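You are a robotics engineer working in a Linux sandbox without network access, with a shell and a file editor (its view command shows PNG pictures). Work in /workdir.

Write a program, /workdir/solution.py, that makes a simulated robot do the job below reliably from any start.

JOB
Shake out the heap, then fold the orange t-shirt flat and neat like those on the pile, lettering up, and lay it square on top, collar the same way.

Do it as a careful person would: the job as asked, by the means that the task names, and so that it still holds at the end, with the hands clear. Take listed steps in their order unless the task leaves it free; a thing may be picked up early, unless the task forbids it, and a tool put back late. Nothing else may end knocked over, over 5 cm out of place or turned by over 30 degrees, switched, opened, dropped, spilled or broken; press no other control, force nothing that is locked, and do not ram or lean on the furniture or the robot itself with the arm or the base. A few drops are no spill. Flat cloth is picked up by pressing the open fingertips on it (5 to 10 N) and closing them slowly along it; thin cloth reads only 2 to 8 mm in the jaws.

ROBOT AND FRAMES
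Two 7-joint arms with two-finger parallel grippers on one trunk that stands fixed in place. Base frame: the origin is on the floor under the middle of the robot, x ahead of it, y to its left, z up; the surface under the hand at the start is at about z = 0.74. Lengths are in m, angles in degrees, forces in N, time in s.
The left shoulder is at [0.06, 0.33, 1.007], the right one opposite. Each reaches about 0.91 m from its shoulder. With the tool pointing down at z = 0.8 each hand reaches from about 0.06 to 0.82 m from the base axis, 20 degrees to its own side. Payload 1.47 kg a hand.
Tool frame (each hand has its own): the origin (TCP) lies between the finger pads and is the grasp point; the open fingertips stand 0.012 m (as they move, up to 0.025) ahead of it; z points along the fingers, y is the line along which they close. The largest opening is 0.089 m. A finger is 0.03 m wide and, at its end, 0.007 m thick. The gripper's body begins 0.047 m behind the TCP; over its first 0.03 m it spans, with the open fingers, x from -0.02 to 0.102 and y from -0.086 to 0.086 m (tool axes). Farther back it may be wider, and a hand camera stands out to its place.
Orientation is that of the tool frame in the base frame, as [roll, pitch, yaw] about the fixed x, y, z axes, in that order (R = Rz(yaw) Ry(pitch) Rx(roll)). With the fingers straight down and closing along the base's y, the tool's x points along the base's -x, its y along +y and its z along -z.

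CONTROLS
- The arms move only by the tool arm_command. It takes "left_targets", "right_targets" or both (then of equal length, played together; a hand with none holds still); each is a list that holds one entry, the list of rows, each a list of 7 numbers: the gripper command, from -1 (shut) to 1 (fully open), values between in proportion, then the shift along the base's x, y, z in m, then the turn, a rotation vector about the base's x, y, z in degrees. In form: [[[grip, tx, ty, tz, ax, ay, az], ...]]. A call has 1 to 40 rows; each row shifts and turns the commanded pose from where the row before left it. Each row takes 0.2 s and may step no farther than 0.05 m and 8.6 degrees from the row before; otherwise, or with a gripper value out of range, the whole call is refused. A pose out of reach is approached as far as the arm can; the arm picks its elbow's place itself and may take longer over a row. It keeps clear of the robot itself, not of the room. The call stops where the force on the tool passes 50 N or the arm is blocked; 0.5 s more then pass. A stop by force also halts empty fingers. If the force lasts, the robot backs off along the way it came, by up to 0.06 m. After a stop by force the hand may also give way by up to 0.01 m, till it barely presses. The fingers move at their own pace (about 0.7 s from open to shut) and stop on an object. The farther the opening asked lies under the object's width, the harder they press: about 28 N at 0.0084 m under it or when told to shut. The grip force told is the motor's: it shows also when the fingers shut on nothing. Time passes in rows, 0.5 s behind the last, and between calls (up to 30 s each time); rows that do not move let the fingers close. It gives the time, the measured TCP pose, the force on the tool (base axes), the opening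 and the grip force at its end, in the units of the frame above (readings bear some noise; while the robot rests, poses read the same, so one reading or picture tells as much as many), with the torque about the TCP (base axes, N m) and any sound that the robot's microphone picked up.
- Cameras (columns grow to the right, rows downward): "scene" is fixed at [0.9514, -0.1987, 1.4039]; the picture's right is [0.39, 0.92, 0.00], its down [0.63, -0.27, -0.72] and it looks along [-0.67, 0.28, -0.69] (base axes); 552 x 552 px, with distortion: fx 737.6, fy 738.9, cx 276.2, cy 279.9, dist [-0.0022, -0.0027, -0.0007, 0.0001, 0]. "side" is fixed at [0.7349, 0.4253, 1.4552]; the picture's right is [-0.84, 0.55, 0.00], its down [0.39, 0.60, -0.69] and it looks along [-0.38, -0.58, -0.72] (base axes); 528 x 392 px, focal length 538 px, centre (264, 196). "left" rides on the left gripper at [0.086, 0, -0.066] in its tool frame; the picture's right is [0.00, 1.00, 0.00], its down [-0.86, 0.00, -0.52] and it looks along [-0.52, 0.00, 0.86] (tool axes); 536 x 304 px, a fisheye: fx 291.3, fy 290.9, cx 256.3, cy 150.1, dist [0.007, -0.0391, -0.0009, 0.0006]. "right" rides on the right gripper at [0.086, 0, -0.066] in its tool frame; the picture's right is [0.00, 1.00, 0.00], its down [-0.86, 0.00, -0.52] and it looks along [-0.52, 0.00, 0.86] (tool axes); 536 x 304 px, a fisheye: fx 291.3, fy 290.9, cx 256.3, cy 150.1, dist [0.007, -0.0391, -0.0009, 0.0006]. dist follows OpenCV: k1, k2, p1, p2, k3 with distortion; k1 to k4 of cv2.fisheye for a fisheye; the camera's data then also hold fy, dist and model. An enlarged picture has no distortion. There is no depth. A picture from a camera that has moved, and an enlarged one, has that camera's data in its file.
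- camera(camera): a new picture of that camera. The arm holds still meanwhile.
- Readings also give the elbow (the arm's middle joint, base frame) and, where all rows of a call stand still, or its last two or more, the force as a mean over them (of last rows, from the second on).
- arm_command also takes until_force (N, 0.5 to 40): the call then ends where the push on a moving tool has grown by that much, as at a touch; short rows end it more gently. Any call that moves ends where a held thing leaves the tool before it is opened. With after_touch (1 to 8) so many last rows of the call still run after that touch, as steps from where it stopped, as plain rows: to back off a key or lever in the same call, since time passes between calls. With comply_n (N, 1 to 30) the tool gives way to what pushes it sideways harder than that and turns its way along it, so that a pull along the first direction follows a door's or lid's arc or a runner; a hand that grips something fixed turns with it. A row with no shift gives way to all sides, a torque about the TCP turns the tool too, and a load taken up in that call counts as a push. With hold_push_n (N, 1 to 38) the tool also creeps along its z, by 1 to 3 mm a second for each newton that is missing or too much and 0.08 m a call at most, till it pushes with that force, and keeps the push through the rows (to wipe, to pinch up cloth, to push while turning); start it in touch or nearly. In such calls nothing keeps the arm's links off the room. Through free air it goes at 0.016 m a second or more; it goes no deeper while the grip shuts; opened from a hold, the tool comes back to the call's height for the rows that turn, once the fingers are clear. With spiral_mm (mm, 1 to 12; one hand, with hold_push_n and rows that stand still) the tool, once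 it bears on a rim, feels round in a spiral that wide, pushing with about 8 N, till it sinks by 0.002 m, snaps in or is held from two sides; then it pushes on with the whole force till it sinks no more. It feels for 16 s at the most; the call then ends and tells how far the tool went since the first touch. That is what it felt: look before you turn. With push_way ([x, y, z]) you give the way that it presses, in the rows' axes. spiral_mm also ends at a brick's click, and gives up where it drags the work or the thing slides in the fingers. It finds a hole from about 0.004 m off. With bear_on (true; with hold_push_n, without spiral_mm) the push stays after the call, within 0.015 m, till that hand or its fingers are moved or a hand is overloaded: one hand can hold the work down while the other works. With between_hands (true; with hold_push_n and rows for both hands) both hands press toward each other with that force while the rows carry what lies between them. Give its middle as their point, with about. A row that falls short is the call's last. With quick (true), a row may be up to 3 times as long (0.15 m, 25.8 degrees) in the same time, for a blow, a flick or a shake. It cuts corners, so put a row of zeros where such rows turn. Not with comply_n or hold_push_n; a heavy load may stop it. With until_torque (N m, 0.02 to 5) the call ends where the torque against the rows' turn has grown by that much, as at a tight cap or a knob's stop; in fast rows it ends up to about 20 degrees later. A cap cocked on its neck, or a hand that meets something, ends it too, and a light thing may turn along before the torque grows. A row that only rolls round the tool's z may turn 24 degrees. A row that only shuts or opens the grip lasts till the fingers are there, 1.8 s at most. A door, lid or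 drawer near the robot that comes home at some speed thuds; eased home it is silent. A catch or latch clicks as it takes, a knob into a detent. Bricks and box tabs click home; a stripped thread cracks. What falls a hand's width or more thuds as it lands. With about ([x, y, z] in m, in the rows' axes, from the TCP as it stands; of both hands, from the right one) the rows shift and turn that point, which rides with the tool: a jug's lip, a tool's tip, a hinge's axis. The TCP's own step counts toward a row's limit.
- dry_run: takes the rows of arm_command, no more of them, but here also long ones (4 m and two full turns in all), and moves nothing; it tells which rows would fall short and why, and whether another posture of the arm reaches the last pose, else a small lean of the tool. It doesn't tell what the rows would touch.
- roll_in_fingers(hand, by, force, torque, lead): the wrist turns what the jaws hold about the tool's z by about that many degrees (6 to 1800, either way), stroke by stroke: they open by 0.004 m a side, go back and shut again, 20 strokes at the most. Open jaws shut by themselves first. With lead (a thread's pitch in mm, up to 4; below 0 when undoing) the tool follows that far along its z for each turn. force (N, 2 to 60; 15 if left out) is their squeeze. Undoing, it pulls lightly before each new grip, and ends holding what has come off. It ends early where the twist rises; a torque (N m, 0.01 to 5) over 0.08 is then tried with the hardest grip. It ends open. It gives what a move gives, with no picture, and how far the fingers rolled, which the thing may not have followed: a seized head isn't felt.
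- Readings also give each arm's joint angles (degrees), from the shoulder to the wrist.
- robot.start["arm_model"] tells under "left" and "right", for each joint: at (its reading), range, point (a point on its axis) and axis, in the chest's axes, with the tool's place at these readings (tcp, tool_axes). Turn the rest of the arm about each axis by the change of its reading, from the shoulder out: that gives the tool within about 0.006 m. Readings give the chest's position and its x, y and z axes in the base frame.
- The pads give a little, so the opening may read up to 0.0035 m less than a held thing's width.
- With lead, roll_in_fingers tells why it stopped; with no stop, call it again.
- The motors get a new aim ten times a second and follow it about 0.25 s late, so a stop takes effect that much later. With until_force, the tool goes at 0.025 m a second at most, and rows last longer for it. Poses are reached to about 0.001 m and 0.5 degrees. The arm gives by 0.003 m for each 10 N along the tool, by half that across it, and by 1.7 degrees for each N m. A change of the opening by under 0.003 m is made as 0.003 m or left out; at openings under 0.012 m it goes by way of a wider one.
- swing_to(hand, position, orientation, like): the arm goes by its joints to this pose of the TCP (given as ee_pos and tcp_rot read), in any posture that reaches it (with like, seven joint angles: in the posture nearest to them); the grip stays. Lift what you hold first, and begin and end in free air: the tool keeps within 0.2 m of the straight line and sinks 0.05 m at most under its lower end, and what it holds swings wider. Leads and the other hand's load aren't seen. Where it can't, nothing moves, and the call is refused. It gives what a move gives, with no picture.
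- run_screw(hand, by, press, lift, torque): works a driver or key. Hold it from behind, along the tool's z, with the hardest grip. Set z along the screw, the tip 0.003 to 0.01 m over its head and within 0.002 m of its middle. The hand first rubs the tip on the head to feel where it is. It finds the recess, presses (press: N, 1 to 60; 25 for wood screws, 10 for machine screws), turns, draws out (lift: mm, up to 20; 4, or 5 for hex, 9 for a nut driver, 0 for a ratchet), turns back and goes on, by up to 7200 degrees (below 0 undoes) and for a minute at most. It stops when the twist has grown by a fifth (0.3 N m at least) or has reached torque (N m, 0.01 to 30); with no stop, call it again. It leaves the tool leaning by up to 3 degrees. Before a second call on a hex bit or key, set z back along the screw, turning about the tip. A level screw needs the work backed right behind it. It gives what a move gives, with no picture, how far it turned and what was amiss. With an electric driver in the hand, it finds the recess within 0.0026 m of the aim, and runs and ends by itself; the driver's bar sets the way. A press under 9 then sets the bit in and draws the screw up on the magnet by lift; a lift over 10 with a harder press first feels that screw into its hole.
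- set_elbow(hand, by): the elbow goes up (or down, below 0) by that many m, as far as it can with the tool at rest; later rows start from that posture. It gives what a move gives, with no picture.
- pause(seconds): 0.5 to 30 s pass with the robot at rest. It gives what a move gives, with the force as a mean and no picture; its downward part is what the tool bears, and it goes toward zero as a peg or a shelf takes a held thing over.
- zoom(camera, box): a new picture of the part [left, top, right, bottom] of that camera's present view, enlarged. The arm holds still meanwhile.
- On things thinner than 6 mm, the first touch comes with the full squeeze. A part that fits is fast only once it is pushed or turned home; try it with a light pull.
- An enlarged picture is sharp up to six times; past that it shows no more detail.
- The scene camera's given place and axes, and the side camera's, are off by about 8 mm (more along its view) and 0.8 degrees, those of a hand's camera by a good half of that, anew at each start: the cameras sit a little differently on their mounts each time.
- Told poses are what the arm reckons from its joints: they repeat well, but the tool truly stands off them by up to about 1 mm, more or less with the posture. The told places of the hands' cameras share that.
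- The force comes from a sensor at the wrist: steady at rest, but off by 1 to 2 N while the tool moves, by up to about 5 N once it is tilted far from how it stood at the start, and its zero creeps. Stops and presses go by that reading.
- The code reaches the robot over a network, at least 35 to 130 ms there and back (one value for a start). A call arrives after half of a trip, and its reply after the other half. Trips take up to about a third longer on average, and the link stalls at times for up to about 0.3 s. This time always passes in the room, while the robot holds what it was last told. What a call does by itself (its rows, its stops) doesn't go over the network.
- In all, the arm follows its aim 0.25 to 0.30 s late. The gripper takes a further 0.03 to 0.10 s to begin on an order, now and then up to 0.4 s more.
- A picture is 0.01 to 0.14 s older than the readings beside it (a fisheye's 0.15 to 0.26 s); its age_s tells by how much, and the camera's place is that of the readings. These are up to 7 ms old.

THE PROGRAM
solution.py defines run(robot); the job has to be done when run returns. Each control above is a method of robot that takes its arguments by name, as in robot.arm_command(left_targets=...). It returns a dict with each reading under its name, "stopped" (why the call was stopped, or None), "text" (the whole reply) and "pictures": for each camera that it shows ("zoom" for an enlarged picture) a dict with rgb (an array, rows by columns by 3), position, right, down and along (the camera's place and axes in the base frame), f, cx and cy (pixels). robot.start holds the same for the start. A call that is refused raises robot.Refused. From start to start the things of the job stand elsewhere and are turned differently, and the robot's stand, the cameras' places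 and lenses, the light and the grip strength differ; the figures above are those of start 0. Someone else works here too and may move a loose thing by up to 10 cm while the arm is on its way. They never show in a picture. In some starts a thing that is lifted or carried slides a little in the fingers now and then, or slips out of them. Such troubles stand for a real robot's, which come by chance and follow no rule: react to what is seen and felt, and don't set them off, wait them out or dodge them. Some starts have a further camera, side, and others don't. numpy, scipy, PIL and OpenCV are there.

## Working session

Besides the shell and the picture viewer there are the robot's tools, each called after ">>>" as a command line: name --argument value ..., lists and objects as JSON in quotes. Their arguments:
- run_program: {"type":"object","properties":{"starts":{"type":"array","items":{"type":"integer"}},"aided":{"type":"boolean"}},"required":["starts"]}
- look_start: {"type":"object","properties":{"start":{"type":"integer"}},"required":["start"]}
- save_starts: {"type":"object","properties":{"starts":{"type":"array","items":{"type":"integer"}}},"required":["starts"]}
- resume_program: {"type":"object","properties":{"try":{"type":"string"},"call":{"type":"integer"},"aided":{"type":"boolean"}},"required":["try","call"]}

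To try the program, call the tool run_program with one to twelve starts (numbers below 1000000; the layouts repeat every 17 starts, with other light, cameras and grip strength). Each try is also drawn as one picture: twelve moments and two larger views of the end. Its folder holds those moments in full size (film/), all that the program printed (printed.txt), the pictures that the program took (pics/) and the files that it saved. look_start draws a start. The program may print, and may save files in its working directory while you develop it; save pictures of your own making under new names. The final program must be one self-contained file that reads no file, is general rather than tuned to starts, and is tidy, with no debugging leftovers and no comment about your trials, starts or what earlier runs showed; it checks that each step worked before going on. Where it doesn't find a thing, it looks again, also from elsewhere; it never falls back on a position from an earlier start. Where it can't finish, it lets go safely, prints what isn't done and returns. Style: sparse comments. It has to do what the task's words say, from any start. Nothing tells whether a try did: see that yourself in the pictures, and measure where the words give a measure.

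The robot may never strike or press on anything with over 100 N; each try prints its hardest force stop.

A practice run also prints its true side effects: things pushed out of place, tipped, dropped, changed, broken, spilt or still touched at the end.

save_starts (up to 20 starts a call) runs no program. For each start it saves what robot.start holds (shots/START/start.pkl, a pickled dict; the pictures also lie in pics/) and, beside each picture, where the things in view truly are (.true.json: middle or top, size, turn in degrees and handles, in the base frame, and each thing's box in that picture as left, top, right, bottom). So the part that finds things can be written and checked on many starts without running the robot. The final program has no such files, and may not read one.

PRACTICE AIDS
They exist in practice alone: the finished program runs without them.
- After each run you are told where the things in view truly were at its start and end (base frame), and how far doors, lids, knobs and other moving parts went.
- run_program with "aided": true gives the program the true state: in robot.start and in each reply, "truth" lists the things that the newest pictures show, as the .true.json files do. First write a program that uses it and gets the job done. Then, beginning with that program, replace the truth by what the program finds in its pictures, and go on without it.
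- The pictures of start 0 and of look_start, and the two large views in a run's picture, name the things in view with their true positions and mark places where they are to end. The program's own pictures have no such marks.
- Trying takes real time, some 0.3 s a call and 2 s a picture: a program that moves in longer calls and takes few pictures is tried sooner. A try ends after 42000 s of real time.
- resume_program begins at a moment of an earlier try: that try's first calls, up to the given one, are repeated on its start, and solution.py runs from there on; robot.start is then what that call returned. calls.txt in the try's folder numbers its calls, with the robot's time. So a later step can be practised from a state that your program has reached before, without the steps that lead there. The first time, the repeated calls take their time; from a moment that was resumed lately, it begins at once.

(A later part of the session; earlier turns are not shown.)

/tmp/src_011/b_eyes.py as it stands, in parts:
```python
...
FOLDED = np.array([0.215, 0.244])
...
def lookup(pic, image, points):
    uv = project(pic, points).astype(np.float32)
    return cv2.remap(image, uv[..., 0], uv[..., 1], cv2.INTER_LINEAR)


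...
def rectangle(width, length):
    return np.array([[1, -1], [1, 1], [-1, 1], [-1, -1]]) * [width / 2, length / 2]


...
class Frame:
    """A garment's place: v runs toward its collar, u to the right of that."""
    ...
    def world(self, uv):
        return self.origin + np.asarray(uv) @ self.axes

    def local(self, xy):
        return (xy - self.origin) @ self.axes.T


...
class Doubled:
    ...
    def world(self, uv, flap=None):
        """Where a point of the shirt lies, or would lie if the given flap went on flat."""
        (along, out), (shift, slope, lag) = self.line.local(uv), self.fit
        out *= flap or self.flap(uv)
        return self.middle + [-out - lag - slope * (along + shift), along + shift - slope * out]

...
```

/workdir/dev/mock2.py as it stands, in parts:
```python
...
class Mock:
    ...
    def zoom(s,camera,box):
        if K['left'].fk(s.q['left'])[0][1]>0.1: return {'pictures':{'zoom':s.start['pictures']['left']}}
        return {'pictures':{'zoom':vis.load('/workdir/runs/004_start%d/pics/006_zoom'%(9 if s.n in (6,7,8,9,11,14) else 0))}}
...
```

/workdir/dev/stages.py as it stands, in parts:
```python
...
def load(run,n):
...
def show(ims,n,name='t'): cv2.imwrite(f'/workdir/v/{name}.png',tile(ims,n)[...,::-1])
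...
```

>>> run_program --starts '[0,1,2,4,5,7,8,11,12,14,15,16]' --aided true

```text
start 0: the program ran to its end; ended at 257 s after 122 calls; force stops 0; side effects: team tee is still touched; picture: runs/011_start0/film.png
truly, at the start (base frame, m): orange t-shirt middle [0.559, 0.04, 0.775], its own corners (two of the hem, then the upper outer ends) [[0.64, 0.036, 0.742], [0.564, 0.017, 0.741], [0.542, 0.138, 0.741], [0.62, -0.033, 0.743]], the middle of its top edge [0.468, 0.093, 0.741], 17% lying open; folded orange t-shirt middle [0.516, 0.367, 0.771], turned -92.0 degrees; folded orange t-shirt middle [0.522, 0.367, 0.75], turned -93.0 degrees
truly, at the end (base frame, m): orange t-shirt middle [0.545, -0.121, 0.792], its own corners (two of the hem, then the upper outer ends) [[0.499, -0.256, 1.003], [0.45, -0.183, 0.749], [0.612, 0.078, 0.752], [0.462, -0.164, 0.741]], the middle of its top edge [0.576, 0.027, 0.741], 26% lying open; folded orange t-shirt middle [0.516, 0.367, 0.771], turned -92.0 degrees; folded orange t-shirt middle [0.522, 0.367, 0.75], turned -93.0 degrees

start 1: the program ran to its end; ended at 235 s after 118 calls; force stops 0; side effects: none; picture: runs/011_start1/film.png
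truly, at the start (base frame, m): orange t-shirt middle [0.559, 0.04, 0.775], its own corners (two of the hem, then the upper outer ends) [[0.64, 0.035, 0.742], [0.564, 0.017, 0.741], [0.542, 0.138, 0.741], [0.62, -0.033, 0.743]], the middle of its top edge [0.468, 0.093, 0.741], 17% lying open; folded orange t-shirt middle [0.512, 0.411, 0.771], turned -84.0 degrees; folded orange t-shirt middle [0.522, 0.418, 0.75], turned -85.0 degrees
truly, at the end (base frame, m): orange t-shirt middle [0.488, 0.407, 0.797], its own corners (two of the hem, then the upper outer ends) [[0.564, 0.493, 0.786], [0.577, 0.38, 0.806], [0.548, 0.43, 0.796], [0.519, 0.422, 0.794]], the middle of its top edge [0.608, 0.395, 0.783], 28% lying open

start 2: the program ran to its end; ended at 258 s after 117 calls; force stops 0; side effects: team tee is still touched; picture: runs/011_start2/film.png
truly, at the start (base frame, m): orange t-shirt middle [0.559, 0.04, 0.775], its own corners (two of the hem, then the upper outer ends) [[0.64, 0.035, 0.742], [0.564, 0.017, 0.741], [0.542, 0.138, 0.741], [0.62, -0.033, 0.743]], the middle of its top edge [0.468, 0.093, 0.741], 17% lying open
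truly, at the end (base frame, m): orange t-shirt middle [0.665, -0.026, 0.749], its own corners (two of the hem, then the upper outer ends) [[0.741, 0.26, 0.765], [0.571, 0.052, 0.75], [0.753, -0.251, 0.746], [0.46, -0.011, 0.75]], the middle of its top edge [0.623, -0.193, 0.744], 49% lying open; folded orange t-shirt middle [0.523, 0.411, 0.75], turned -108.0 degrees; folded orange t-shirt middle [0.517, 0.414, 0.771], turned -107.0 degrees

start 4: the program ran to its end; ended at 256 s after 128 calls; force stops 0; side effects: team tee is still touched; picture: runs/011_start4/film.png
truly, at the start (base frame, m): orange t-shirt middle [0.559, 0.04, 0.775], its own corners (two of the hem, then the upper outer ends) [[0.64, 0.035, 0.742], [0.564, 0.017, 0.741], [0.542, 0.138, 0.741], [0.62, -0.033, 0.743]], the middle of its top edge [0.468, 0.093, 0.741], 17% lying open; folded orange t-shirt middle [0.494, 0.378, 0.771], turned -68.0 degrees; folded orange t-shirt middle [0.501, 0.383, 0.75], turned -69.0 degrees
truly, at the end (base frame, m): orange t-shirt middle [0.638, 0.036, 0.746], its own corners (two of the hem, then the upper outer ends) [[0.731, -0.27, 0.75], [0.498, -0.136, 0.752], [0.542, 0.261, 0.748], [0.51, 0.026, 0.745]], the middle of its top edge [0.693, 0.236, 0.746], 56% lying open; folded orange t-shirt middle [0.494, 0.378, 0.771], turned -68.0 degrees; folded orange t-shirt middle [0.501, 0.383, 0.75], turned -69.0 degrees

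start 5: the program ran to its end; ended at 258 s after 119 calls; force stops 0; side effects: team tee is still touched; picture: runs/011_start5/film.png
truly, at the start (base frame, m): orange t-shirt middle [0.559, 0.04, 0.775], its own corners (two of the hem, then the upper outer ends) [[0.64, 0.036, 0.742], [0.564, 0.017, 0.741], [0.542, 0.138, 0.741], [0.62, -0.033, 0.743]], the middle of its top edge [0.468, 0.093, 0.741], 17% lying open; folded orange t-shirt middle [0.504, 0.374, 0.771], turned -71.0 degrees; folded orange t-shirt middle [0.511, 0.382, 0.75], turned -73.0 degrees
truly, at the end (base frame, m): orange t-shirt middle [0.639, 0.014, 0.746], its own corners (two of the hem, then the upper outer ends) [[0.744, -0.253, 0.746], [0.535, -0.022, 0.754], [0.737, 0.3, 0.75], [0.453, -0.107, 0.751]], the middle of its top edge [0.507, 0.138, 0.742], 58% lying open; folded orange t-shirt middle [0.504, 0.374, 0.771], turned -71.0 degrees; folded orange t-shirt middle [0.511, 0.382, 0.75], turned -73.0 degrees

start 7: the program ran to its end; ended at 189 s after 93 calls; force stops 0; side effects: none; picture: runs/011_start7/film.png
truly, at the start (base frame, m): orange t-shirt middle [0.527, 0.01, 0.775], its own corners (two of the hem, then the upper outer ends) [[0.446, 0.015, 0.742], [0.522, 0.033, 0.741], [0.544, -0.088, 0.741], [0.466, 0.083, 0.743]], the middle of its top edge [0.618, -0.043, 0.741], 17% lying open; folded orange t-shirt middle [0.437, 0.335, 0.771], turned -89.0 degrees; folded orange t-shirt middle [0.443, 0.337, 0.75], turned -90.0 degrees
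truly, at the end (base frame, m): orange t-shirt middle [0.425, 0.339, 0.792], its own corners (two of the hem, then the upper outer ends) [[0.531, 0.423, 0.793], [0.55, 0.285, 0.79], [0.489, 0.355, 0.796], [0.471, 0.334, 0.793]], the middle of its top edge [0.545, 0.325, 0.785], 30% lying open

start 8: the program ran to its end; ended at 256 s after 132 calls; force stops 0; side effects: none; picture: runs/011_start8/film.png
truly, at the start (base frame, m): orange t-shirt middle [0.527, 0.01, 0.775], its own corners (two of the hem, then the upper outer ends) [[0.446, 0.015, 0.742], [0.522, 0.033, 0.741], [0.544, -0.088, 0.741], [0.466, 0.083, 0.743]], the middle of its top edge [0.618, -0.043, 0.741], 17% lying open; folded orange t-shirt middle [0.39, 0.35, 0.771], turned -93.0 degrees; folded orange t-shirt middle [0.396, 0.349, 0.75], turned -95.0 degrees
truly, at the end (base frame, m): orange t-shirt middle [0.364, 0.346, 0.796], its own corners (two of the hem, then the upper outer ends) [[0.481, 0.399, 0.792], [0.472, 0.261, 0.798], [0.407, 0.382, 0.793], [0.382, 0.317, 0.788]], the middle of its top edge [0.466, 0.334, 0.791], 25% lying open; folded orange t-shirt middle [0.39, 0.35, 0.771], turned -93.0 degrees; folded orange t-shirt middle [0.396, 0.349, 0.75], turned -95.0 degrees

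start 11: the program ran to its end; ended at 196 s after 101 calls; force stops 0; side effects: none; picture: runs/011_start11/film.png
truly, at the start (base frame, m): orange t-shirt middle [0.527, 0.01, 0.775], its own corners (two of the hem, then the upper outer ends) [[0.446, 0.015, 0.742], [0.522, 0.033, 0.741], [0.544, -0.088, 0.741], [0.466, 0.083, 0.743]], the middle of its top edge [0.618, -0.043, 0.741], 17% lying open; folded orange t-shirt middle [0.435, 0.34, 0.771], turned -78.0 degrees; folded orange t-shirt middle [0.443, 0.349, 0.75], turned -79.0 degrees
truly, at the end (base frame, m): orange t-shirt middle [0.414, 0.339, 0.793], its own corners (two of the hem, then the upper outer ends) [[0.526, 0.432, 0.789], [0.552, 0.291, 0.792], [0.455, 0.382, 0.804], [0.46, 0.335, 0.789]], the middle of its top edge [0.525, 0.369, 0.787], 28% lying open

start 12: the program ran to its end; ended at 256 s after 128 calls; force stops 0; side effects: none; picture: runs/011_start12/film.png
truly, at the start (base frame, m): orange t-shirt middle [0.559, 0.04, 0.775], its own corners (two of the hem, then the upper outer ends) [[0.64, 0.035, 0.742], [0.564, 0.017, 0.741], [0.542, 0.138, 0.741], [0.62, -0.033, 0.743]], the middle of its top edge [0.468, 0.093, 0.741], 17% lying open; folded orange t-shirt middle [0.456, 0.394, 0.771], turned -95.0 degrees; folded orange t-shirt middle [0.462, 0.391, 0.75], turned -96.0 degrees
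truly, at the end (base frame, m): orange t-shirt middle [0.438, 0.406, 0.796], its own corners (two of the hem, then the upper outer ends) [[0.565, 0.492, 0.809], [0.548, 0.39, 0.791], [0.485, 0.427, 0.798], [0.487, 0.407, 0.787]], the middle of its top edge [0.557, 0.381, 0.791], 27% lying open; folded orange t-shirt middle [0.456, 0.394, 0.771], turned -95.0 degrees; folded orange t-shirt middle [0.462, 0.391, 0.75], turned -96.0 degrees

start 14: the program ran to its end; ended at 180 s after 90 calls; force stops 0; side effects: none; picture: runs/011_start14/film.png
truly, at the start (base frame, m): orange t-shirt middle [0.527, 0.01, 0.775], its own corners (two of the hem, then the upper outer ends) [[0.446, 0.015, 0.742], [0.522, 0.033, 0.741], [0.544, -0.088, 0.741], [0.466, 0.083, 0.743]], the middle of its top edge [0.618, -0.043, 0.741], 17% lying open; folded orange t-shirt middle [0.428, 0.335, 0.771], turned -94.0 degrees; folded orange t-shirt middle [0.434, 0.333, 0.75], turned -95.0 degrees
truly, at the end (base frame, m): orange t-shirt middle [0.413, 0.334, 0.794], its own corners (two of the hem, then the upper outer ends) [[0.539, 0.388, 0.788], [0.529, 0.265, 0.791], [0.473, 0.35, 0.788], [0.453, 0.309, 0.798]], the middle of its top edge [0.526, 0.319, 0.788], 28% lying open

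start 15: the program ran to its end; ended at 256 s after 122 calls; force stops 0; side effects: none; picture: runs/011_start15/film.png
truly, at the start (base frame, m): orange t-shirt middle [0.559, 0.04, 0.775], its own corners (two of the hem, then the upper outer ends) [[0.64, 0.036, 0.742], [0.564, 0.017, 0.741], [0.542, 0.138, 0.741], [0.62, -0.033, 0.743]], the middle of its top edge [0.468, 0.093, 0.741], 17% lying open; folded orange t-shirt middle [0.449, 0.393, 0.771], turned -82.0 degrees; folded orange t-shirt middle [0.458, 0.401, 0.75], turned -84.0 degrees
truly, at the end (base frame, m): orange t-shirt middle [0.431, 0.395, 0.797], its own corners (two of the hem, then the upper outer ends) [[0.553, 0.461, 0.786], [0.538, 0.347, 0.786], [0.484, 0.402, 0.791], [0.458, 0.372, 0.788]], the middle of its top edge [0.551, 0.428, 0.793], 27% lying open

start 16: the program ran to its end; ended at 255 s after 129 calls; force stops 0; side effects: team tee is still touched; picture: runs/011_start16/film.png
truly, at the start (base frame, m): orange t-shirt middle [0.558, 0.062, 0.777], its own corners (two of the hem, then the upper outer ends) [[0.546, 0.13, 0.742], [0.576, 0.086, 0.742], [0.568, -0.047, 0.741], [0.495, 0.076, 0.745]], the middle of its top edge [0.551, 0.028, 0.798], 17% lying open; folded orange t-shirt middle [0.464, 0.328, 0.771], turned -98.0 degrees; folded orange t-shirt middle [0.47, 0.322, 0.75], turned -100.0 degrees
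truly, at the end (base frame, m): orange t-shirt middle [0.558, -0.056, 0.75], its own corners (two of the hem, then the upper outer ends) [[0.645, 0.193, 0.745], [0.474, 0.185, 0.744], [0.601, -0.192, 0.747], [0.535, -0.151, 0.741]], the middle of its top edge [0.548, -0.269, 0.742], 52% lying open; folded orange t-shirt middle [0.464, 0.328, 0.771], turned -98.0 degrees; folded orange t-shirt middle [0.47, 0.322, 0.75], turned -100.0 degrees
```

```bash
cd /workdir; for n in 0 1 2 4 5 7 8 11 12 14 15 16; do echo "== $n"; awk '/^\[/{t=$2} /^> (pick_up|lay_doubled|spread|fold_side|stack|recover)/{printf "%s(%s ", $2, t} /= take_lowest/{printf "L%s ", $3} /TROUBLE|STACKED|TEST|variant|= faults|Traceback|STOP|^    !/{printf "\n   %s\n", substr($0,1,150)}' runs/011_start$n/log.txt | grep -v '^$'; echo; done
```

```text
== 0
   variant 0.06 0.088 7 4 (0, 0, 0)
pick_up(t=16.8] L0.44 L0.6 
   [28 t=56.1] arm_command 2 {'until_force': 3.0} STOP stopped in row 2 (left hand): the force on the tool changed by as much as was asked; the commanded
lay_doubled(t=56.1] spread(t=69.1] 
   [41 t=85.1] arm_command 1 {'until_force': 2.5} STOP stopped in row 1 (left hand): the force on the tool changed by as much as was asked; the commanded
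fold_side(t=99.6] fold_side(t=120.4] stack(t=147.1] 
     = faults [0.008, 0.01, 8.559]
   TROUBLE in stack : the shirt doesn't lie neat and square on the pile
   STACKED the shirt doesn't lie neat and square on the pile
   TEST 0.046 7 4 0.004 0.004
   TEST 0.088 4 4 0.0104 0.0099
recover(t=206.4] pick_up(t=211.1] L0.536 L0.568 

== 1
   variant 0.06 0.088 10 10 (0.002, 0, 0)
pick_up(t=17.4] L0.45 L0.514 L0.6 
   [35 t=72.9] arm_command 2 {'until_force': 3.0} STOP stopped in row 1 (right hand): the force on the tool changed by as much as was asked; the commande
L0.448 L0.6 
   [52 t=111.2] arm_command 2 {'until_force': 3.0} STOP stopped in row 1 (left hand): the force on the tool changed by as much as was asked; the commande
lay_doubled(t=111.2] spread(t=128.0] 
   [67 t=144.8] arm_command 1 {'until_force': 2.5} STOP stopped in row 1 (left hand): the force on the tool changed by as much as was asked; the commande
fold_side(t=160.0] fold_side(t=181.8] stack(t=200.9] 
     = faults [0.01, 0.018, 5.352]
   STACKED None

== 2
   variant 0.052 0.065 10 8 (0, 0, 0)
pick_up(t=15.9] L0.408 L0.6 
   [27 t=58.4] arm_command 2 {'until_force': 3.0} STOP stopped in row 1 (left hand): the force on the tool changed by as much as was asked; the commanded
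L0.538 L0.6 
   [44 t=101.0] arm_command 2 {'until_force': 3.0} STOP stopped in row 2 (right hand): the force on the tool changed by as much as was asked; the command
lay_doubled(t=101.0] spread(t=114.5] 
   [57 t=127.9] arm_command 1 {'until_force': 2.5} STOP stopped in row 1 (left hand): the force on the tool changed by as much as was asked; the commande
pick_up(t=139.4] L0.6 
   [76 t=169.1] arm_command 2 {'until_force': 3.0} STOP stopped in row 2 (right hand): the force on the tool changed by as much as was asked; the command
lay_doubled(t=169.1] 
   TROUBLE in lay_doubled : the shirt's corners can't be made out
recover(t=183.4] pick_up(t=186.6] L0.432 L0.6 
   [105 t=233.9] arm_command 2 {'until_force': 3.0} STOP stopped in row 2 (right hand): the force on the tool changed by as much as was asked; the comman
lay_doubled(t=233.9] spread(t=246.9] 

== 4
   variant 0.06 0.088 10 10 (0, 0, 0)
pick_up(t=14.4] L0.432 L0.564 
   [27 t=53.9] arm_command 2 {'until_force': 3.0} STOP stopped in row 2 (left hand): the force on the tool changed by as much as was asked; the commanded
lay_doubled(t=53.9] spread(t=66.7] 
   [40 t=82.3] arm_command 1 {'until_force': 2.5} STOP stopped in row 1 (right hand): the force on the tool changed by as much as was asked; the commande
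fold_side(t=98.5] fold_side(t=119.2] stack(t=134.5] 
     = faults [0.016, 0.019, 1.935]
   STACKED None
   TEST 0.065 10 8 0.0088 0.0081
   TEST 0.088 7 4 0.0112 0.0104
recover(t=198.3] pick_up(t=201.7] L0.6 
   [116 t=230.8] arm_command 2 {'until_force': 3.0} STOP stopped in row 2 (left hand): the force on the tool changed by as much as was asked; the command
lay_doubled(t=230.8] spread(t=245.1] 

== 5
   variant 0.052 0.065 10 8 (0.002, 0, 0)
pick_up(t=16.2] L0.426 L0.57 
   [27 t=59.6] arm_command 2 {'until_force': 3.0} STOP stopped in row 2 (right hand): the force on the tool changed by as much as was asked; the commande
L0.576 
   [37 t=80.9] arm_command 2 {'until_force': 3.0} STOP stopped in row 2 (right hand): the force on the tool changed by as much as was asked; the commande
L0.56 
   [47 t=101.0] arm_command 2 {'until_force': 3.0} STOP stopped in row 2 (left hand): the force on the tool changed by as much as was asked; the commande
L0.6 
   [57 t=121.7] arm_command 2 {'until_force': 3.0} STOP stopped in row 1 (left hand): the force on the tool changed by as much as was asked; the commande
lay_doubled(t=121.7] spread(t=138.4] 
   [71 t=152.5] arm_command 2 {'until_force': 2.5} STOP stopped in row 1 (left hand): the force on the tool changed by as much as was asked; the commande
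pick_up(t=164.1] L0.528 L0.6 
   [97 t=209.5] arm_command 2 {'until_force': 3.0} STOP stopped in row 2 (left hand): the force on the tool changed by as much as was asked; the commande
L0.6 
   [107 t=235.5] arm_command 2 {'until_force': 3.0} STOP stopped in row 2 (left hand): the force on the tool changed by as much as was asked; the command
lay_doubled(t=235.5] spread(t=250.1] 

== 7
   variant 0.06 0.088 10 10 (0.002, 0, 0)
pick_up(t=15.0] L0.456 L0.6 
   [27 t=64.5] arm_command 2 {'until_force': 3.0} STOP stopped in row 2 (left hand): the force on the tool changed by as much as was asked; the commanded
lay_doubled(t=64.5] spread(t=77.4] 
   [40 t=94.4] arm_command 1 {'until_force': 2.5} STOP stopped in row 1 (right hand): the force on the tool changed by as much as was asked; the commande
fold_side(t=109.2] fold_side(t=131.3] stack(t=153.8] 
     = faults [0.018, 0.005, 1.605]
   STACKED None

== 8
   variant 0.052 0.065 10 8 (0, 0, 0)
pick_up(t=14.9] L0.43 L0.592 
   [27 t=52.0] arm_command 2 {'until_force': 3.0} STOP stopped in row 1 (left hand): the force on the tool changed by as much as was asked; the commanded
L0.594 
   [37 t=78.4] arm_command 2 {'until_force': 3.0} STOP stopped in row 1 (left hand): the force on the tool changed by as much as was asked; the commanded
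L0.578 
   [47 t=99.2] arm_command 2 {'until_force': 3.0} STOP stopped in row 1 (right hand): the force on the tool changed by as much as was asked; the commande
L0.6 
   [57 t=120.8] arm_command 2 {'until_force': 3.0} STOP stopped in row 2 (left hand): the force on the tool changed by as much as was asked; the commande
lay_doubled(t=120.8] spread(t=133.1] 
   [70 t=144.6] arm_command 1 {'until_force': 2.5} STOP stopped in row 1 (left hand): the force on the tool changed by as much as was asked; the commande
fold_side(t=159.0] fold_side(t=176.0] stack(t=197.7] 
     = faults [0.011, 0.011, 0.919]
   STACKED None
   TEST 0.088 10 10 0.0089 0.0081
   TEST 0.088 18 6 0.0116 0.0108
recover(t=255.5] 

== 11
   variant 0.052 0.065 10 8 (0.002, 0, 0)
pick_up(t=13.7] L0.44 L0.6 
   [27 t=55.5] arm_command 2 {'until_force': 3.0} STOP stopped in row 2 (right hand): the force on the tool changed by as much as was asked; the commande
L0.56 
   [37 t=84.2] arm_command 2 {'until_force': 3.0} STOP stopped in row 2 (left hand): the force on the tool changed by as much as was asked; the commanded
lay_doubled(t=84.2] spread(t=96.1] 
   [50 t=107.7] arm_command 1 {'until_force': 2.5} STOP stopped in row 1 (right hand): the force on the tool changed by as much as was asked; the command
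fold_side(t=124.0] fold_side(t=147.3] stack(t=168.4] 
     = faults [0.011, 0.018, 0.825]
   STACKED None

== 12
   variant 0.06 0.088 7 4 (0, 0, 0)
pick_up(t=13.5] L0.508 L0.552 
   [27 t=57.4] arm_command 2 {'until_force': 3.0} STOP stopped in row 2 (left hand): the force on the tool changed by as much as was asked; the commanded
L0.584 
   [37 t=79.0] arm_command 2 {'until_force': 3.0} STOP stopped in row 1 (left hand): the force on the tool changed by as much as was asked; the commanded
L0.6 
   [47 t=98.8] arm_command 2 {'until_force': 3.0} STOP stopped in row 1 (right hand): the force on the tool changed by as much as was asked; the commande
L0.6 
   [57 t=123.6] arm_command 2 {'until_force': 3.0} STOP stopped in row 1 (left hand): the force on the tool changed by as much as was asked; the commande
lay_doubled(t=123.6] spread(t=136.5] 
   [71 t=146.2] arm_command 1 {'until_force': 2.5} STOP stopped in row 1 (right hand): the force on the tool changed by as much as was asked; the command
   TROUBLE in __init__ : the shirt doesn't lie flat with its print up
spread(t=158.4] 
   [85 t=174.6] arm_command 1 {'until_force': 2.5} STOP stopped in row 1 (left hand): the force on the tool changed by as much as was asked; the commande
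fold_side(t=187.1] fold_side(t=209.9] stack(t=232.2] 

== 14
   variant 0.052 0.065 10 8 (0, 0, 0)
pick_up(t=17.2] L0.452 L0.6 
   [27 t=64.6] arm_command 2 {'until_force': 3.0} STOP stopped in row 2 (right hand): the force on the tool changed by as much as was asked; the commande
lay_doubled(t=64.6] spread(t=77.6] 
   [40 t=93.7] arm_command 1 {'until_force': 2.5} STOP stopped in row 1 (right hand): the force on the tool changed by as much as was asked; the commande
fold_side(t=111.1] fold_side(t=135.5] stack(t=154.0] 
     = faults [0.011, 0.012, 0.99]
   STACKED None

== 15
   variant 0.06 0.088 7 4 (0.002, 0, 0)
pick_up(t=15.4] L0.416 L0.574 
   [28 t=56.5] arm_command 2 {'until_force': 3.0} STOP stopped in row 2 (left hand): the force on the tool changed by as much as was asked; the commanded
L0.6 
   [38 t=76.8] arm_command 2 {'until_force': 3.0} STOP stopped in row 1 (right hand): the force on the tool changed by as much as was asked; the commande
L0.6 
   [48 t=102.0] arm_command 2 {'until_force': 3.0} STOP stopped in row 2 (right hand): the force on the tool changed by as much as was asked; the command
lay_doubled(t=102.0] spread(t=115.8] 
   [61 t=130.4] arm_command 1 {'until_force': 2.5} STOP stopped in row 1 (left hand): the force on the tool changed by as much as was asked; the commande
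   TROUBLE in ends : the shirt isn't smooth
spread(t=145.7] 
   [75 t=162.8] arm_command 1 {'until_force': 2.5} STOP stopped in row 1 (right hand): the force on the tool changed by as much as was asked; the command
fold_side(t=177.7] fold_side(t=200.5] stack(t=221.1] 
     = faults [0.011, 0.017, 1.544]

== 16
   variant 0.06 0.088 10 10 (0, 0, 0)
pick_up(t=15.8] L0.592 
   [20 t=43.7] arm_command 2 {'until_force': 3.0} STOP stopped in row 2 (left hand): the force on the tool changed by as much as was asked; the commanded
L0.6 
   [30 t=63.6] arm_command 2 {'until_force': 3.0} STOP stopped in row 2 (right hand): the force on the tool changed by as much as was asked; the commande
lay_doubled(t=63.6] spread(t=74.9] 
   [43 t=91.9] arm_command 1 {'until_force': 2.5} STOP stopped in row 1 (right hand): the force on the tool changed by as much as was asked; the commande
fold_side(t=106.8] fold_side(t=127.7] 
   TROUBLE in middle : the print isn't in the middle
fold_side(t=148.2] 
   TROUBLE in edge : an edge isn't straight
   TROUBLE in edge : an edge isn't straight
spread(t=174.8] 
   [91 t=186.9] arm_command 1 {'until_force': 2.5} STOP stopped in row 1 (right hand): the force on the tool changed by as much as was asked; the command
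fold_side(t=200.4] 
   TROUBLE in edge : an edge isn't straight
fold_side(t=221.9] fold_side(t=241.3] 
```

```bash
cd /workdir && cat dev/stages.py; cat dev/flats.py; cat dev/pinches.py; cat dev/vis.py | head -60; ls runs/011_start7/ runs/011_start7/pics runs/011_start7/film
```

```text
"""stages.py RUN starts... : top views of all zoom pictures after the first"""
import sys,pickle,os,re
sys.path.insert(0,'/workdir/dev'); sys.path.insert(0,'/workdir')
import numpy as np, cv2
exec(open('/workdir/src/a_arms.py').read()+open('/workdir/src/b_eyes.py').read())
def load(run,n):
    d=f'/workdir/runs/{run}_start{n}'
    calls,dump,start=pickle.load(open(d+'/dump.pkl','rb'))
    log=open(d+'/log.txt').read()
    m=re.findall(r'= offset \[\s*(\S+)\s+(\S+?)\s*\]',log)
    off=np.array([float(x) for x in m[0]]) if m else np.zeros(2)
    pics=[]
    for k,name,kw,p,truth in dump:
        if name=='zoom':
            p=p['zoom']; pics.append((k,{**p,'position':np.array(p['position'])-[*off,0]},truth))
    return calls,dump,pics,log
def top(pic,z,x=(0.2,0.9),y=(-0.35,0.35),res=0.002,truth=None,label='',grid=False):
    X,Y=np.meshgrid(np.arange(x[1],x[0],-res),np.arange(y[1],y[0],-res),indexing='ij')
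    im=lookup(pic,pic['rgb'],np.dstack([X,Y,X*0+z])).copy()
    to=lambda p:(int(round((y[1]-p[1])/res)),int(round((x[1]-p[0])/res)))
    for u in truth or []:
        if u['name']=='orange t-shirt':
            for i,c in enumerate(u['own_corners']): cv2.circle(im,to(c),3,[(255,0,0),(0,255,0),(0,0,255),(255,255,255)][i],1)
    cv2.putText(im,label,(3,14),0,0.45,(255,255,0),1)
    return im,to
def tile(ims,n):
    h=max(i.shape[0] for i in ims); w=max(i.shape[1] for i in ims)
    out=np.zeros((-(-len(ims)//n)*h,n*w,3),np.uint8)
    for k,i in enumerate(ims): out[k//n*h:k//n*h+i.shape[0],k%n*w:k%n*w+i.shape[1]]=i
    return out
def show(ims,n,name='t'): cv2.imwrite(f'/workdir/v/{name}.png',tile(ims,n)[...,::-1])
def pinches(calls,k):
    for name,kw,r in calls[k:]:
        if name=='zoom' and 0: return []
        if 'hold_push_n' in kw: return [r[h+'_ee_pos'] for h in HANDS if h+'_targets' in kw],[r[h+'_width'] for h in HANDS if h+'_targets' in kw]
    return [],[]
if __name__=='__main__':
    ims=[]
    for n in sys.argv[3:]:
        calls,dump,pics,log=load(sys.argv[1],n)
        for k,p,t in pics[3:]:
            if abs(p['position'][1])>0.1: continue
            tr=[u for u in t or [] if u['name']=='orange t-shirt']
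            if tr and tr[0].get('lies_open',1)<0.3: continue
            im,to=top(p,0.744,res=0.0022,truth=t,label=f's{n} c{k}')
            P,W=pinches(calls,k)
            for q,w in zip(P,W): cv2.drawMarker(im,to(q),(0,255,255),0,8,1); cv2.putText(im,'%.1f'%(w*1000),to(q),0,0.4,(0,255,255),1)
            ims.append(im)
    show(ims,int(sys.argv[2]))
import sys,time; sys.path.insert(0,'/workdir/dev')
from stages import *
def scene(run,n):
    calls,dump,pics,log=load(run,n)
    k0=next(i for i,(k,p,t) in enumerate(pics) if abs(p['position'][1])>0.1)
    table=Table(pics[k0-1][1]); pile=Pile(pics[k0][1],table,np.zeros(SHAPE,bool))
    return calls,pics[k0+1:],table,pile
def tr(f,*a):
    try: return f(*a)
    except Trouble as t: return str(t)
r=lambda v: np.round(np.array(v)*1000).astype(int).tolist() if not isinstance(v,str) else v
if __name__=='__main__':
  for n in sys.argv[2:]:
    calls,pics,table,pile=scene(sys.argv[1],n)
    for k,p,t in pics:
        if abs(p['position'][1])>0.1:
            print(f's{n} c{k} pile faults',tr(lambda:np.round(pile.faults(p,table),3))); continue
        v=View(p,table,pile)
        if v.area<0.07: continue
        t0=time.time(); f=tr(Flat,v)
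        if isinstance(f,str): print(f's{n} c{k} area {v.area:.3f}',f); continue
        print(f's{n} c{k} area {v.area:.3f} cpu {time.time()-t0:.1f} ang {f.frame.angle:.0f} letters u{r(f.letters[:,0])} v{r(f.letters[:,1])}',end=' ')
        for s in (1,-1):
            e=tr(f.edge,s)
            print(f'| {"open" if f.open[s] else "shut"} edge',e if isinstance(e,str) else r(e([0.03,0.43])),'fold',r(tr(f.fold,s)),'len',r(tr(lambda:norm(np.diff(f.ends(f.fold(s)),axis=0))[0])),('2nd %s'%r(tr(f.second_fold,s))) if f.open[s] else '',end=' ')
        m=tr(f.middle); print('|',m if isinstance(m,str) else ('mid',r(m.local(f.frame.world(f.letters.mean(0))))) ) if not any(f.open.values()) else print()
import sys; sys.path.insert(0,'/workdir/dev')
from stages import *
for n in sys.argv[2:]:
    calls,dump,pics,log=load(sys.argv[1],n)
    stage={}; cur=''
    for line in log.splitlines():
        if line.startswith('> ') and line.split()[1] in ('take_lowest','untangle','spread','fold_side','stack','lay_doubled','trial'): cur=line.split()[1]
        m=re.match(r'\[(\d+) ',line)
        if m: stage[int(m[1])]=cur
    for k,(name,kw,r) in enumerate(calls):
        if 'hold_push_n' in kw:
            p=calls[k-1][2]; nx=next((c[2] for c in calls[k+1:] if c[0]=='arm_command'),r)
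            s=f's{n} c{k+1} {stage[k+1]:11s} dt={r["clock"]-p["clock"]:.1f}'
            for h in HANDS:
                if h+'_targets' in kw:
                    R=Rotation.from_euler('xyz',r[h+'_tcp_rot'],degrees=True).as_matrix()
                    s+=f' | {h[0]} xy={np.round(r[h+"_ee_pos"][:2],2)} z0={p[h+"_ee_pos"][2]:.4f} f0={p[h+"_wrist_force"][2]:.1f} z={r[h+"_ee_pos"][2]:.4f} fz={r[h+"_wrist_force"][2]:.1f} tilt={np.degrees(np.arccos(-R[2,2])):.0f} w={r[h+"_width"]*1e3:.1f}->{nx[h+"_width"]*1e3:.1f}'
            print(s)
import json, cv2, numpy as np
def load(path):
    p=json.load(open(path+'.json'))
    for k in ('position','right','down','along','dist'):
        if k in p: p[k]=np.array(p[k],float)
    p['rgb']=cv2.imread(path+'.png')[...,::-1].copy()
    return p
def project(pic, pts):
    d=np.asarray(pts,float)-pic['position']
    x,y,z=d@pic['right'],d@pic['down'],d@pic['along']
    k=pic.get('dist')
    if pic.get('model')=='fisheye':
        r=np.hypot(x,y)+1e-12
        t=np.arctan2(r,z)
        s=t*(1+k[0]*t**2+k[1]*t**4+k[2]*t**6+k[3]*t**8)/r
        u,v=x*s,y*s
        bad=t>1.3
    else:
        bad=z<1e-3
        z=np.maximum(z,1e-3)
        u,v=x/z,y/z
        if k is not None:
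            r2=np.minimum(u*u+v*v,1.0)
            s=1+k[0]*r2+k[1]*r2**2+k[4]*r2**3
            u,v=u*s+2*k[2]*u*v+k[3]*(r2+2*u*u), v*s+k[2]*(r2+2*v*v)+2*k[3]*u*v
    return np.stack([np.where(bad,-1e4,pic['f']*u+pic['cx']),np.where(bad,-1e4,pic.get('fy',pic['f'])*v+pic['cy'])],-1)
def ortho(pic,z=0.74,x0=0.15,x1=1.15,y0=-0.5,y1=1.0,res=0.002):
    xs=np.arange(x0,x1,res); ys=np.arange(y0,y1,res)
    X,Y=np.meshgrid(xs,ys,indexing='ij')
    uv=project(pic,np.stack([X,Y,np.full_like(X,z)],-1)).astype(np.float32)
    return cv2.remap(pic['rgb'],uv[...,0],uv[...,1],cv2.INTER_LINEAR)
def grid(im,x0=0.15,y0=-0.5,res=0.002,step=0.1):
    im=im.copy()
    for x in np.arange(np.ceil(x0/step)*step,x0+im.shape[0]*res,step):
        r=int(round((x-x0)/res)); im[r:r+1,::3]=255; cv2.putText(im,'%.1f'%x,(0,r),0,0.4,(255,255,0))
    for y in np.arange(np.ceil(y0/step)*step,y0+im.shape[1]*res,step):
        c=int(round((y-y0)/res)); im[::3,c:c+1]=255; cv2.putText(im,'%.1f'%y,(c,12),0,0.4,(255,255,0))
    return im
def save(name,im): cv2.imwrite('/workdir/v/'+name+'.png',np.ascontiguousarray(im[...,::-1]) if im.ndim==3 else im)
def tile(ims,n):
    h=max(i.shape[0] for i in ims); w=max(i.shape[1] for i in ims)
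    out=np.zeros((h*((len(ims)+n-1)//n),w*n,3),np.uint8)
    for k,i in enumerate(ims):
        if i.ndim==2: i=np.dstack([i]*3)
        out[k//n*h:k//n*h+i.shape[0],k%n*w:k%n*w+i.shape[1]]=i
    return out
def ray(pic,uv):
    uv=np.asarray(uv,float)
    x=(uv[...,0]-pic['cx'])/pic['f']; y=(uv[...,1]-pic['cy'])/pic.get('fy',pic['f'])
    if pic.get('model')=='fisheye':
        k=pic['dist']; r=np.hypot(x,y)+1e-12; t=r.copy()
        for _ in range(8): t=r/(1+k[0]*t**2+k[1]*t**4+k[2]*t**6+k[3]*t**8)
        x,y,z=x*np.sin(t)/r,y*np.sin(t)/r,np.cos(t)
    else: z=np.ones_like(x)
    d=x[...,None]*pic['right']+y[...,None]*pic['down']+z[...,None]*pic['along']
    return d/np.linalg.norm(d,axis=-1,keepdims=True)
def onz(pic,uv,z):
    d=ray(pic,uv); return pic['position']+d*((z-pic['position'][2])/d[...,2])[...,None]
runs/011_start7/:
calls.txt
dump.pkl
film
film.png
log.txt
pics
printed.txt
solution.py

runs/011_start7/film:
00_0s.png
01_26s.png
02_50s.png
03_65s.png
04_81s.png
05_99s.png
06_120s.png
07_135s.png
08_147s.png
09_165s.png
10_178s.png
11_189s.png

runs/011_start7/pics:
000_left.json
000_left.png
000_right.json
000_right.png
000_scene.json
000_scene.png
000_side.json
000_side.png
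005_zoom.json
005_zoom.png
007_zoom.json
007_zoom.png
010_zoom.json
010_zoom.png
012_zoom.json
012_zoom.png
017_left.json
017_left.png
020_left.json
020_left.png
027_right.json
027_right.png
029_right.json
029_right.png
037_scene.json
037_scene.png
038_side.json
038_side.png
040_scene.json
040_scene.png
041_side.json
041_side.png
044_zoom.json
044_zoom.png
053_scene.json
053_scene.png
054_side.json
054_side.png
056_scene.json
056_scene.png
057_side.json
057_side.png
062_zoom.json
062_zoom.png
067_scene.json
067_scene.png
068_side.json
068_side.png
070_scene.json
070_scene.png
071_side.json
071_side.png
074_zoom.json
074_zoom.png
080_scene.json
080_scene.png
081_side.json
081_side.png
083_scene.json
083_scene.png
084_side.json
084_side.png
088_zoom.json
088_zoom.png
091_zoom.json
091_zoom.png
098_scene.json
098_scene.png
099_side.json
099_side.png
101_scene.json
101_scene.png
102_side.json
102_side.png
107_zoom.json
107_zoom.png
110_zoom.json
110_zoom.png
111_scene.json
111_scene.png
112_side.json
112_side.png
```

View /workdir/runs/011_start14/film.png

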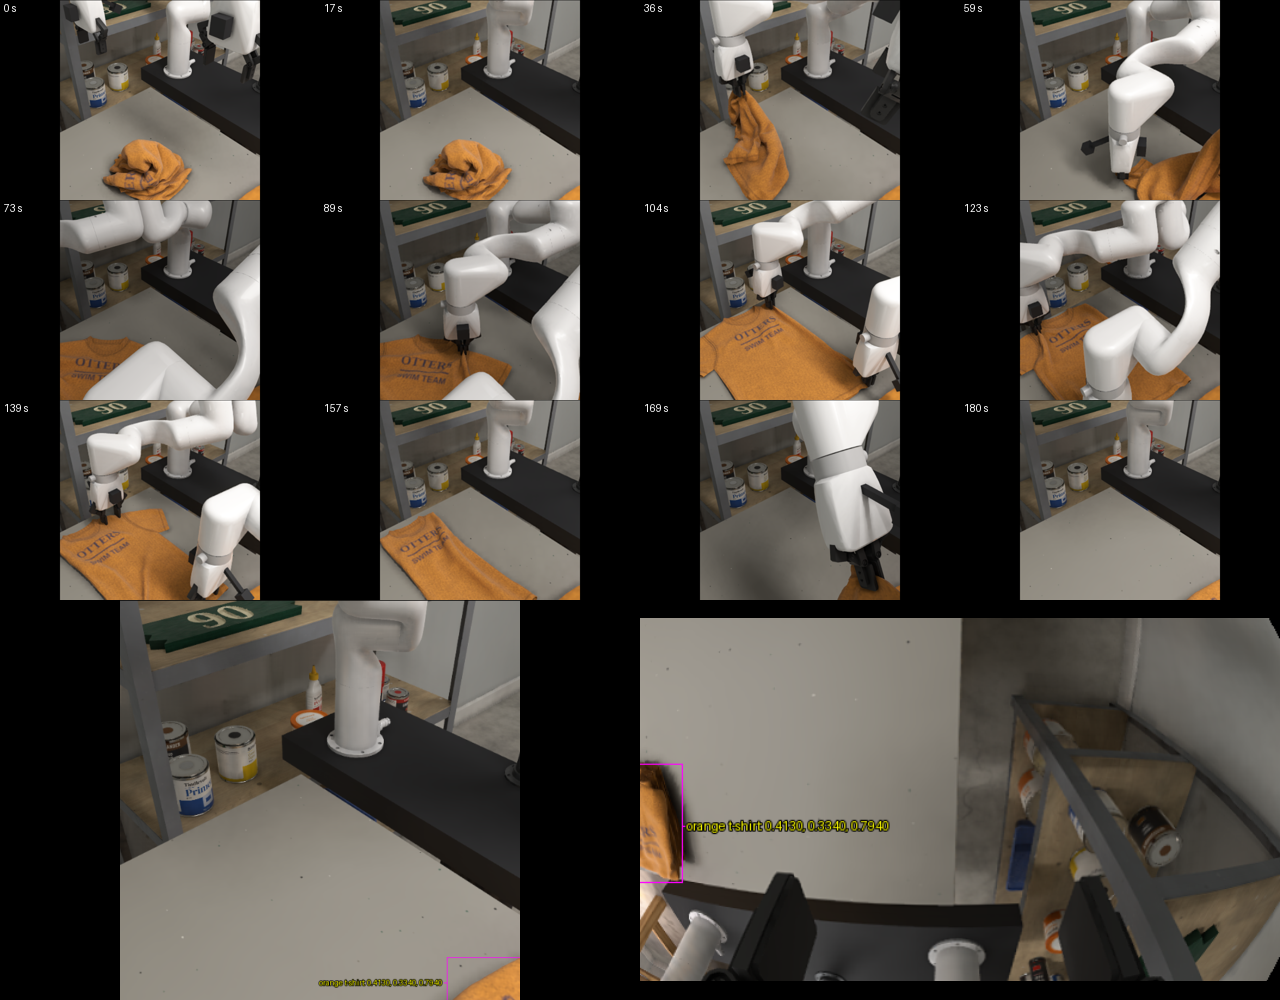

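```bash
cd /workdir && cat > dev/packets.py <<'EOF'
"""packets.py RUN COLS starts... : packets on the pile in the true pile's frame"""
import sys; sys.path.insert(0,'/workdir/dev')
from stages import *
import json,glob
def true_pile(n):
    for f in glob.glob(f'/workdir/shots/{int(n)%17}/**/*.true.json',recursive=True):
        t=json.load(open(f)); t=t if isinstance(t,list) else t.get('things',t)
        c=[u for u in t if u['name'].startswith('folded')]
        if c and max(u['middle'][2] for u in c)>0.76:
            u=max(c,key=lambda u:u['middle'][2]); return u
KNOWN={2:([0.517,0.414],-107)}
def frame_of(n):
    u=true_pile(n)
    m,a=KNOWN[int(n)%17] if u is None else (u['middle'][:2],next(v for k,v in u.items() if 'turn' in k or 'yaw' in k))
    return Frame(m,a+90)
def local_view(pic,fr,z,res=0.001,half=0.17):
    V,U=np.meshgrid(np.arange(half,-half,-res),np.arange(-half,half,res),indexing='ij')
    im=lookup(pic,pic['rgb'],np.dstack([fr.world(np.dstack([U,V])),U*0+z])).copy()
    return im,lambda uv:(int(round((uv[0]+half)/res)),int(round((half-uv[1])/res)))
if __name__=='__main__':
    ims=[]
    for n in sys.argv[3:]:
        calls,dump,pics,log=load(sys.argv[1],n); fr=frame_of(n)
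        for m in re.finditer(r'\[(\d+) t=[^\n]*zoom[^\n]*\n(?:[^\[][^\n]*\n)*?  = faults ([^\n]*)',log):
            k,p,t=next(x for x in pics if x[0]==int(m[1]))
            im,to=local_view(p,fr,0.795,0.0008)
            cv2.rectangle(im,to(-FOLDED/2),to(FOLDED/2),(0,255,0),1)
            for u in t or []:
                if u['name']=='orange t-shirt':
                    for i,c in enumerate(u['own_corners']+[u['neck']]): cv2.circle(im,to(fr.local(np.array(c[:2]))),3,[(255,0,0),(0,255,0),(0,0,255),(255,255,255),(255,0,255)][i],1)
                    print(n,{a:b for a,b in u.items() if a not in ('name','own_corners','box','neck')})
            cv2.putText(im,f's{n} c{k} {m[2]}',(3,14),0,0.45,(255,255,0),1); ims.append(im)
    show(ims,int(sys.argv[2]))
EOF
python3 dev/packets.py 011 4 0 1 4 7 8 11 14 15
```

```text
Traceback (most recent call last):
  File "/workdir/dev/packets.py", line 23, in <module>
    calls,dump,pics,log=load(sys.argv[1],n); fr=frame_of(n)
                                                ~~~~~~~~^^^
  File "/workdir/dev/packets.py", line 13, in frame_of
    u=true_pile(n)
  File "/workdir/dev/packets.py", line 9, in true_pile
    if c and max(u['middle'][2] for u in c)>0.76:
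             ~~~^^^^^^^^^^^^^^^^^^^^^^^^^^^
  File "/workdir/dev/packets.py", line 9, in <genexpr>
    if c and max(u['middle'][2] for u in c)>0.76:
                 ~^^^^^^^^^^
KeyError: 'middle'
```

View /workdir/v/t.png

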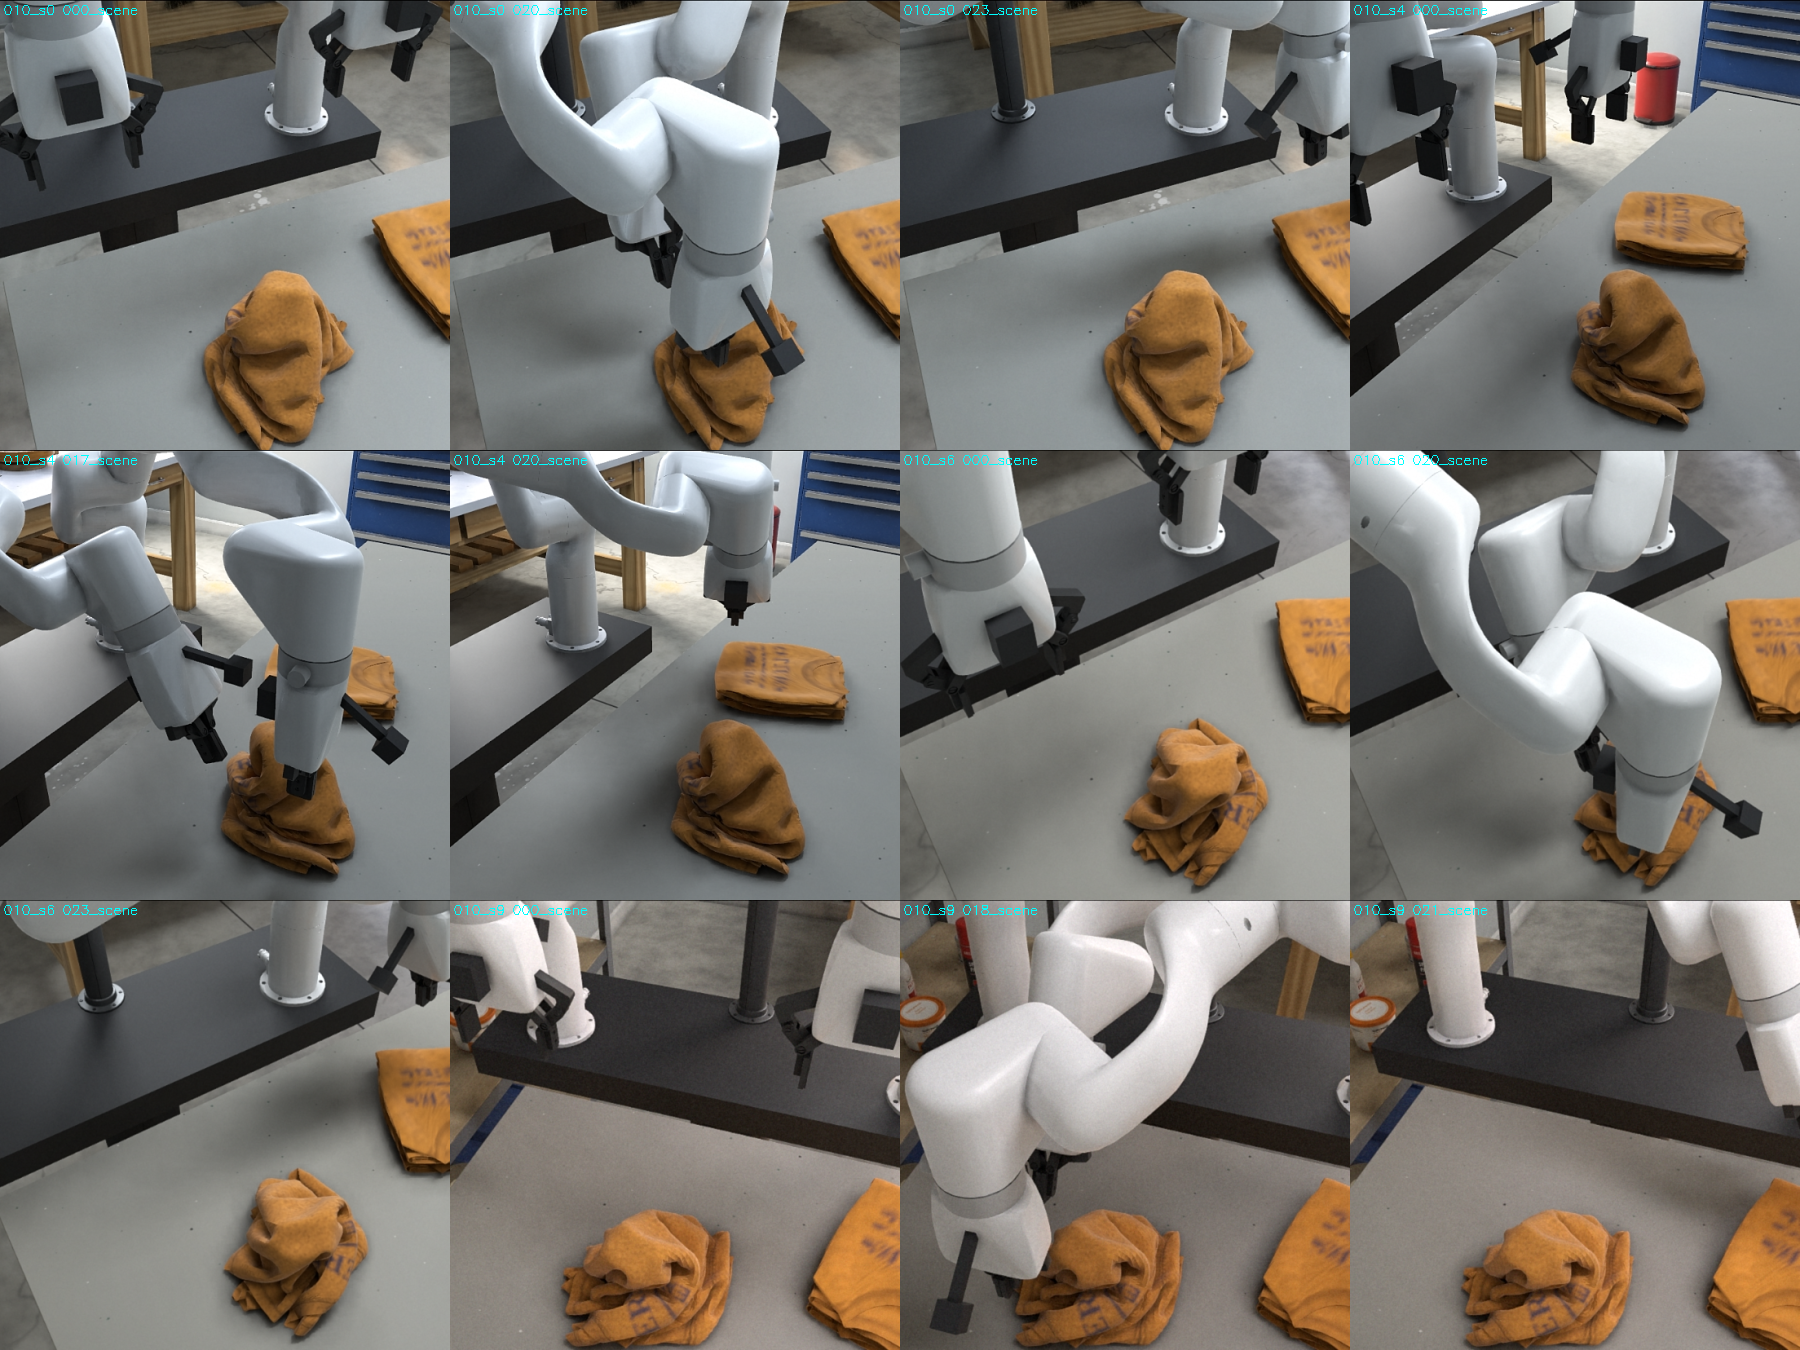

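```bash
cd /workdir && python3 - <<'EOF'
import pickle,json
calls,dump,start=pickle.load(open('runs/011_start7/dump.pkl','rb'))
for u in dump[2][4]: print(u)
for u in dump[-1][4]: print(u)
EOF
```

```text
{'name': 'orange t-shirt', 'centre': [0.527, 0.01, 0.775], 'corners': [[0.418, 0.078, 0.744], [0.499, -0.09, 0.746], [0.625, -0.055, 0.75], [0.565, 0.095, 0.75]], 'top_z': 0.867, 'own_corners': [[0.446, 0.015, 0.742], [0.522, 0.033, 0.741], [0.544, -0.088, 0.741], [0.466, 0.083, 0.743]], 'lies_open': 0.17, 'neck': [0.618, -0.043, 0.741]}
{'name': 'orange t-shirt', 'centre': [0.425, 0.339, 0.792], 'corners': [[0.316, 0.445, 0.783], [0.312, 0.249, 0.809], [0.534, 0.225, 0.787], [0.529, 0.456, 0.809]], 'top_z': 0.816, 'own_corners': [[0.531, 0.423, 0.793], [0.55, 0.285, 0.79], [0.489, 0.355, 0.796], [0.471, 0.334, 0.793]], 'lies_open': 0.3, 'neck': [0.545, 0.325, 0.785]}
```

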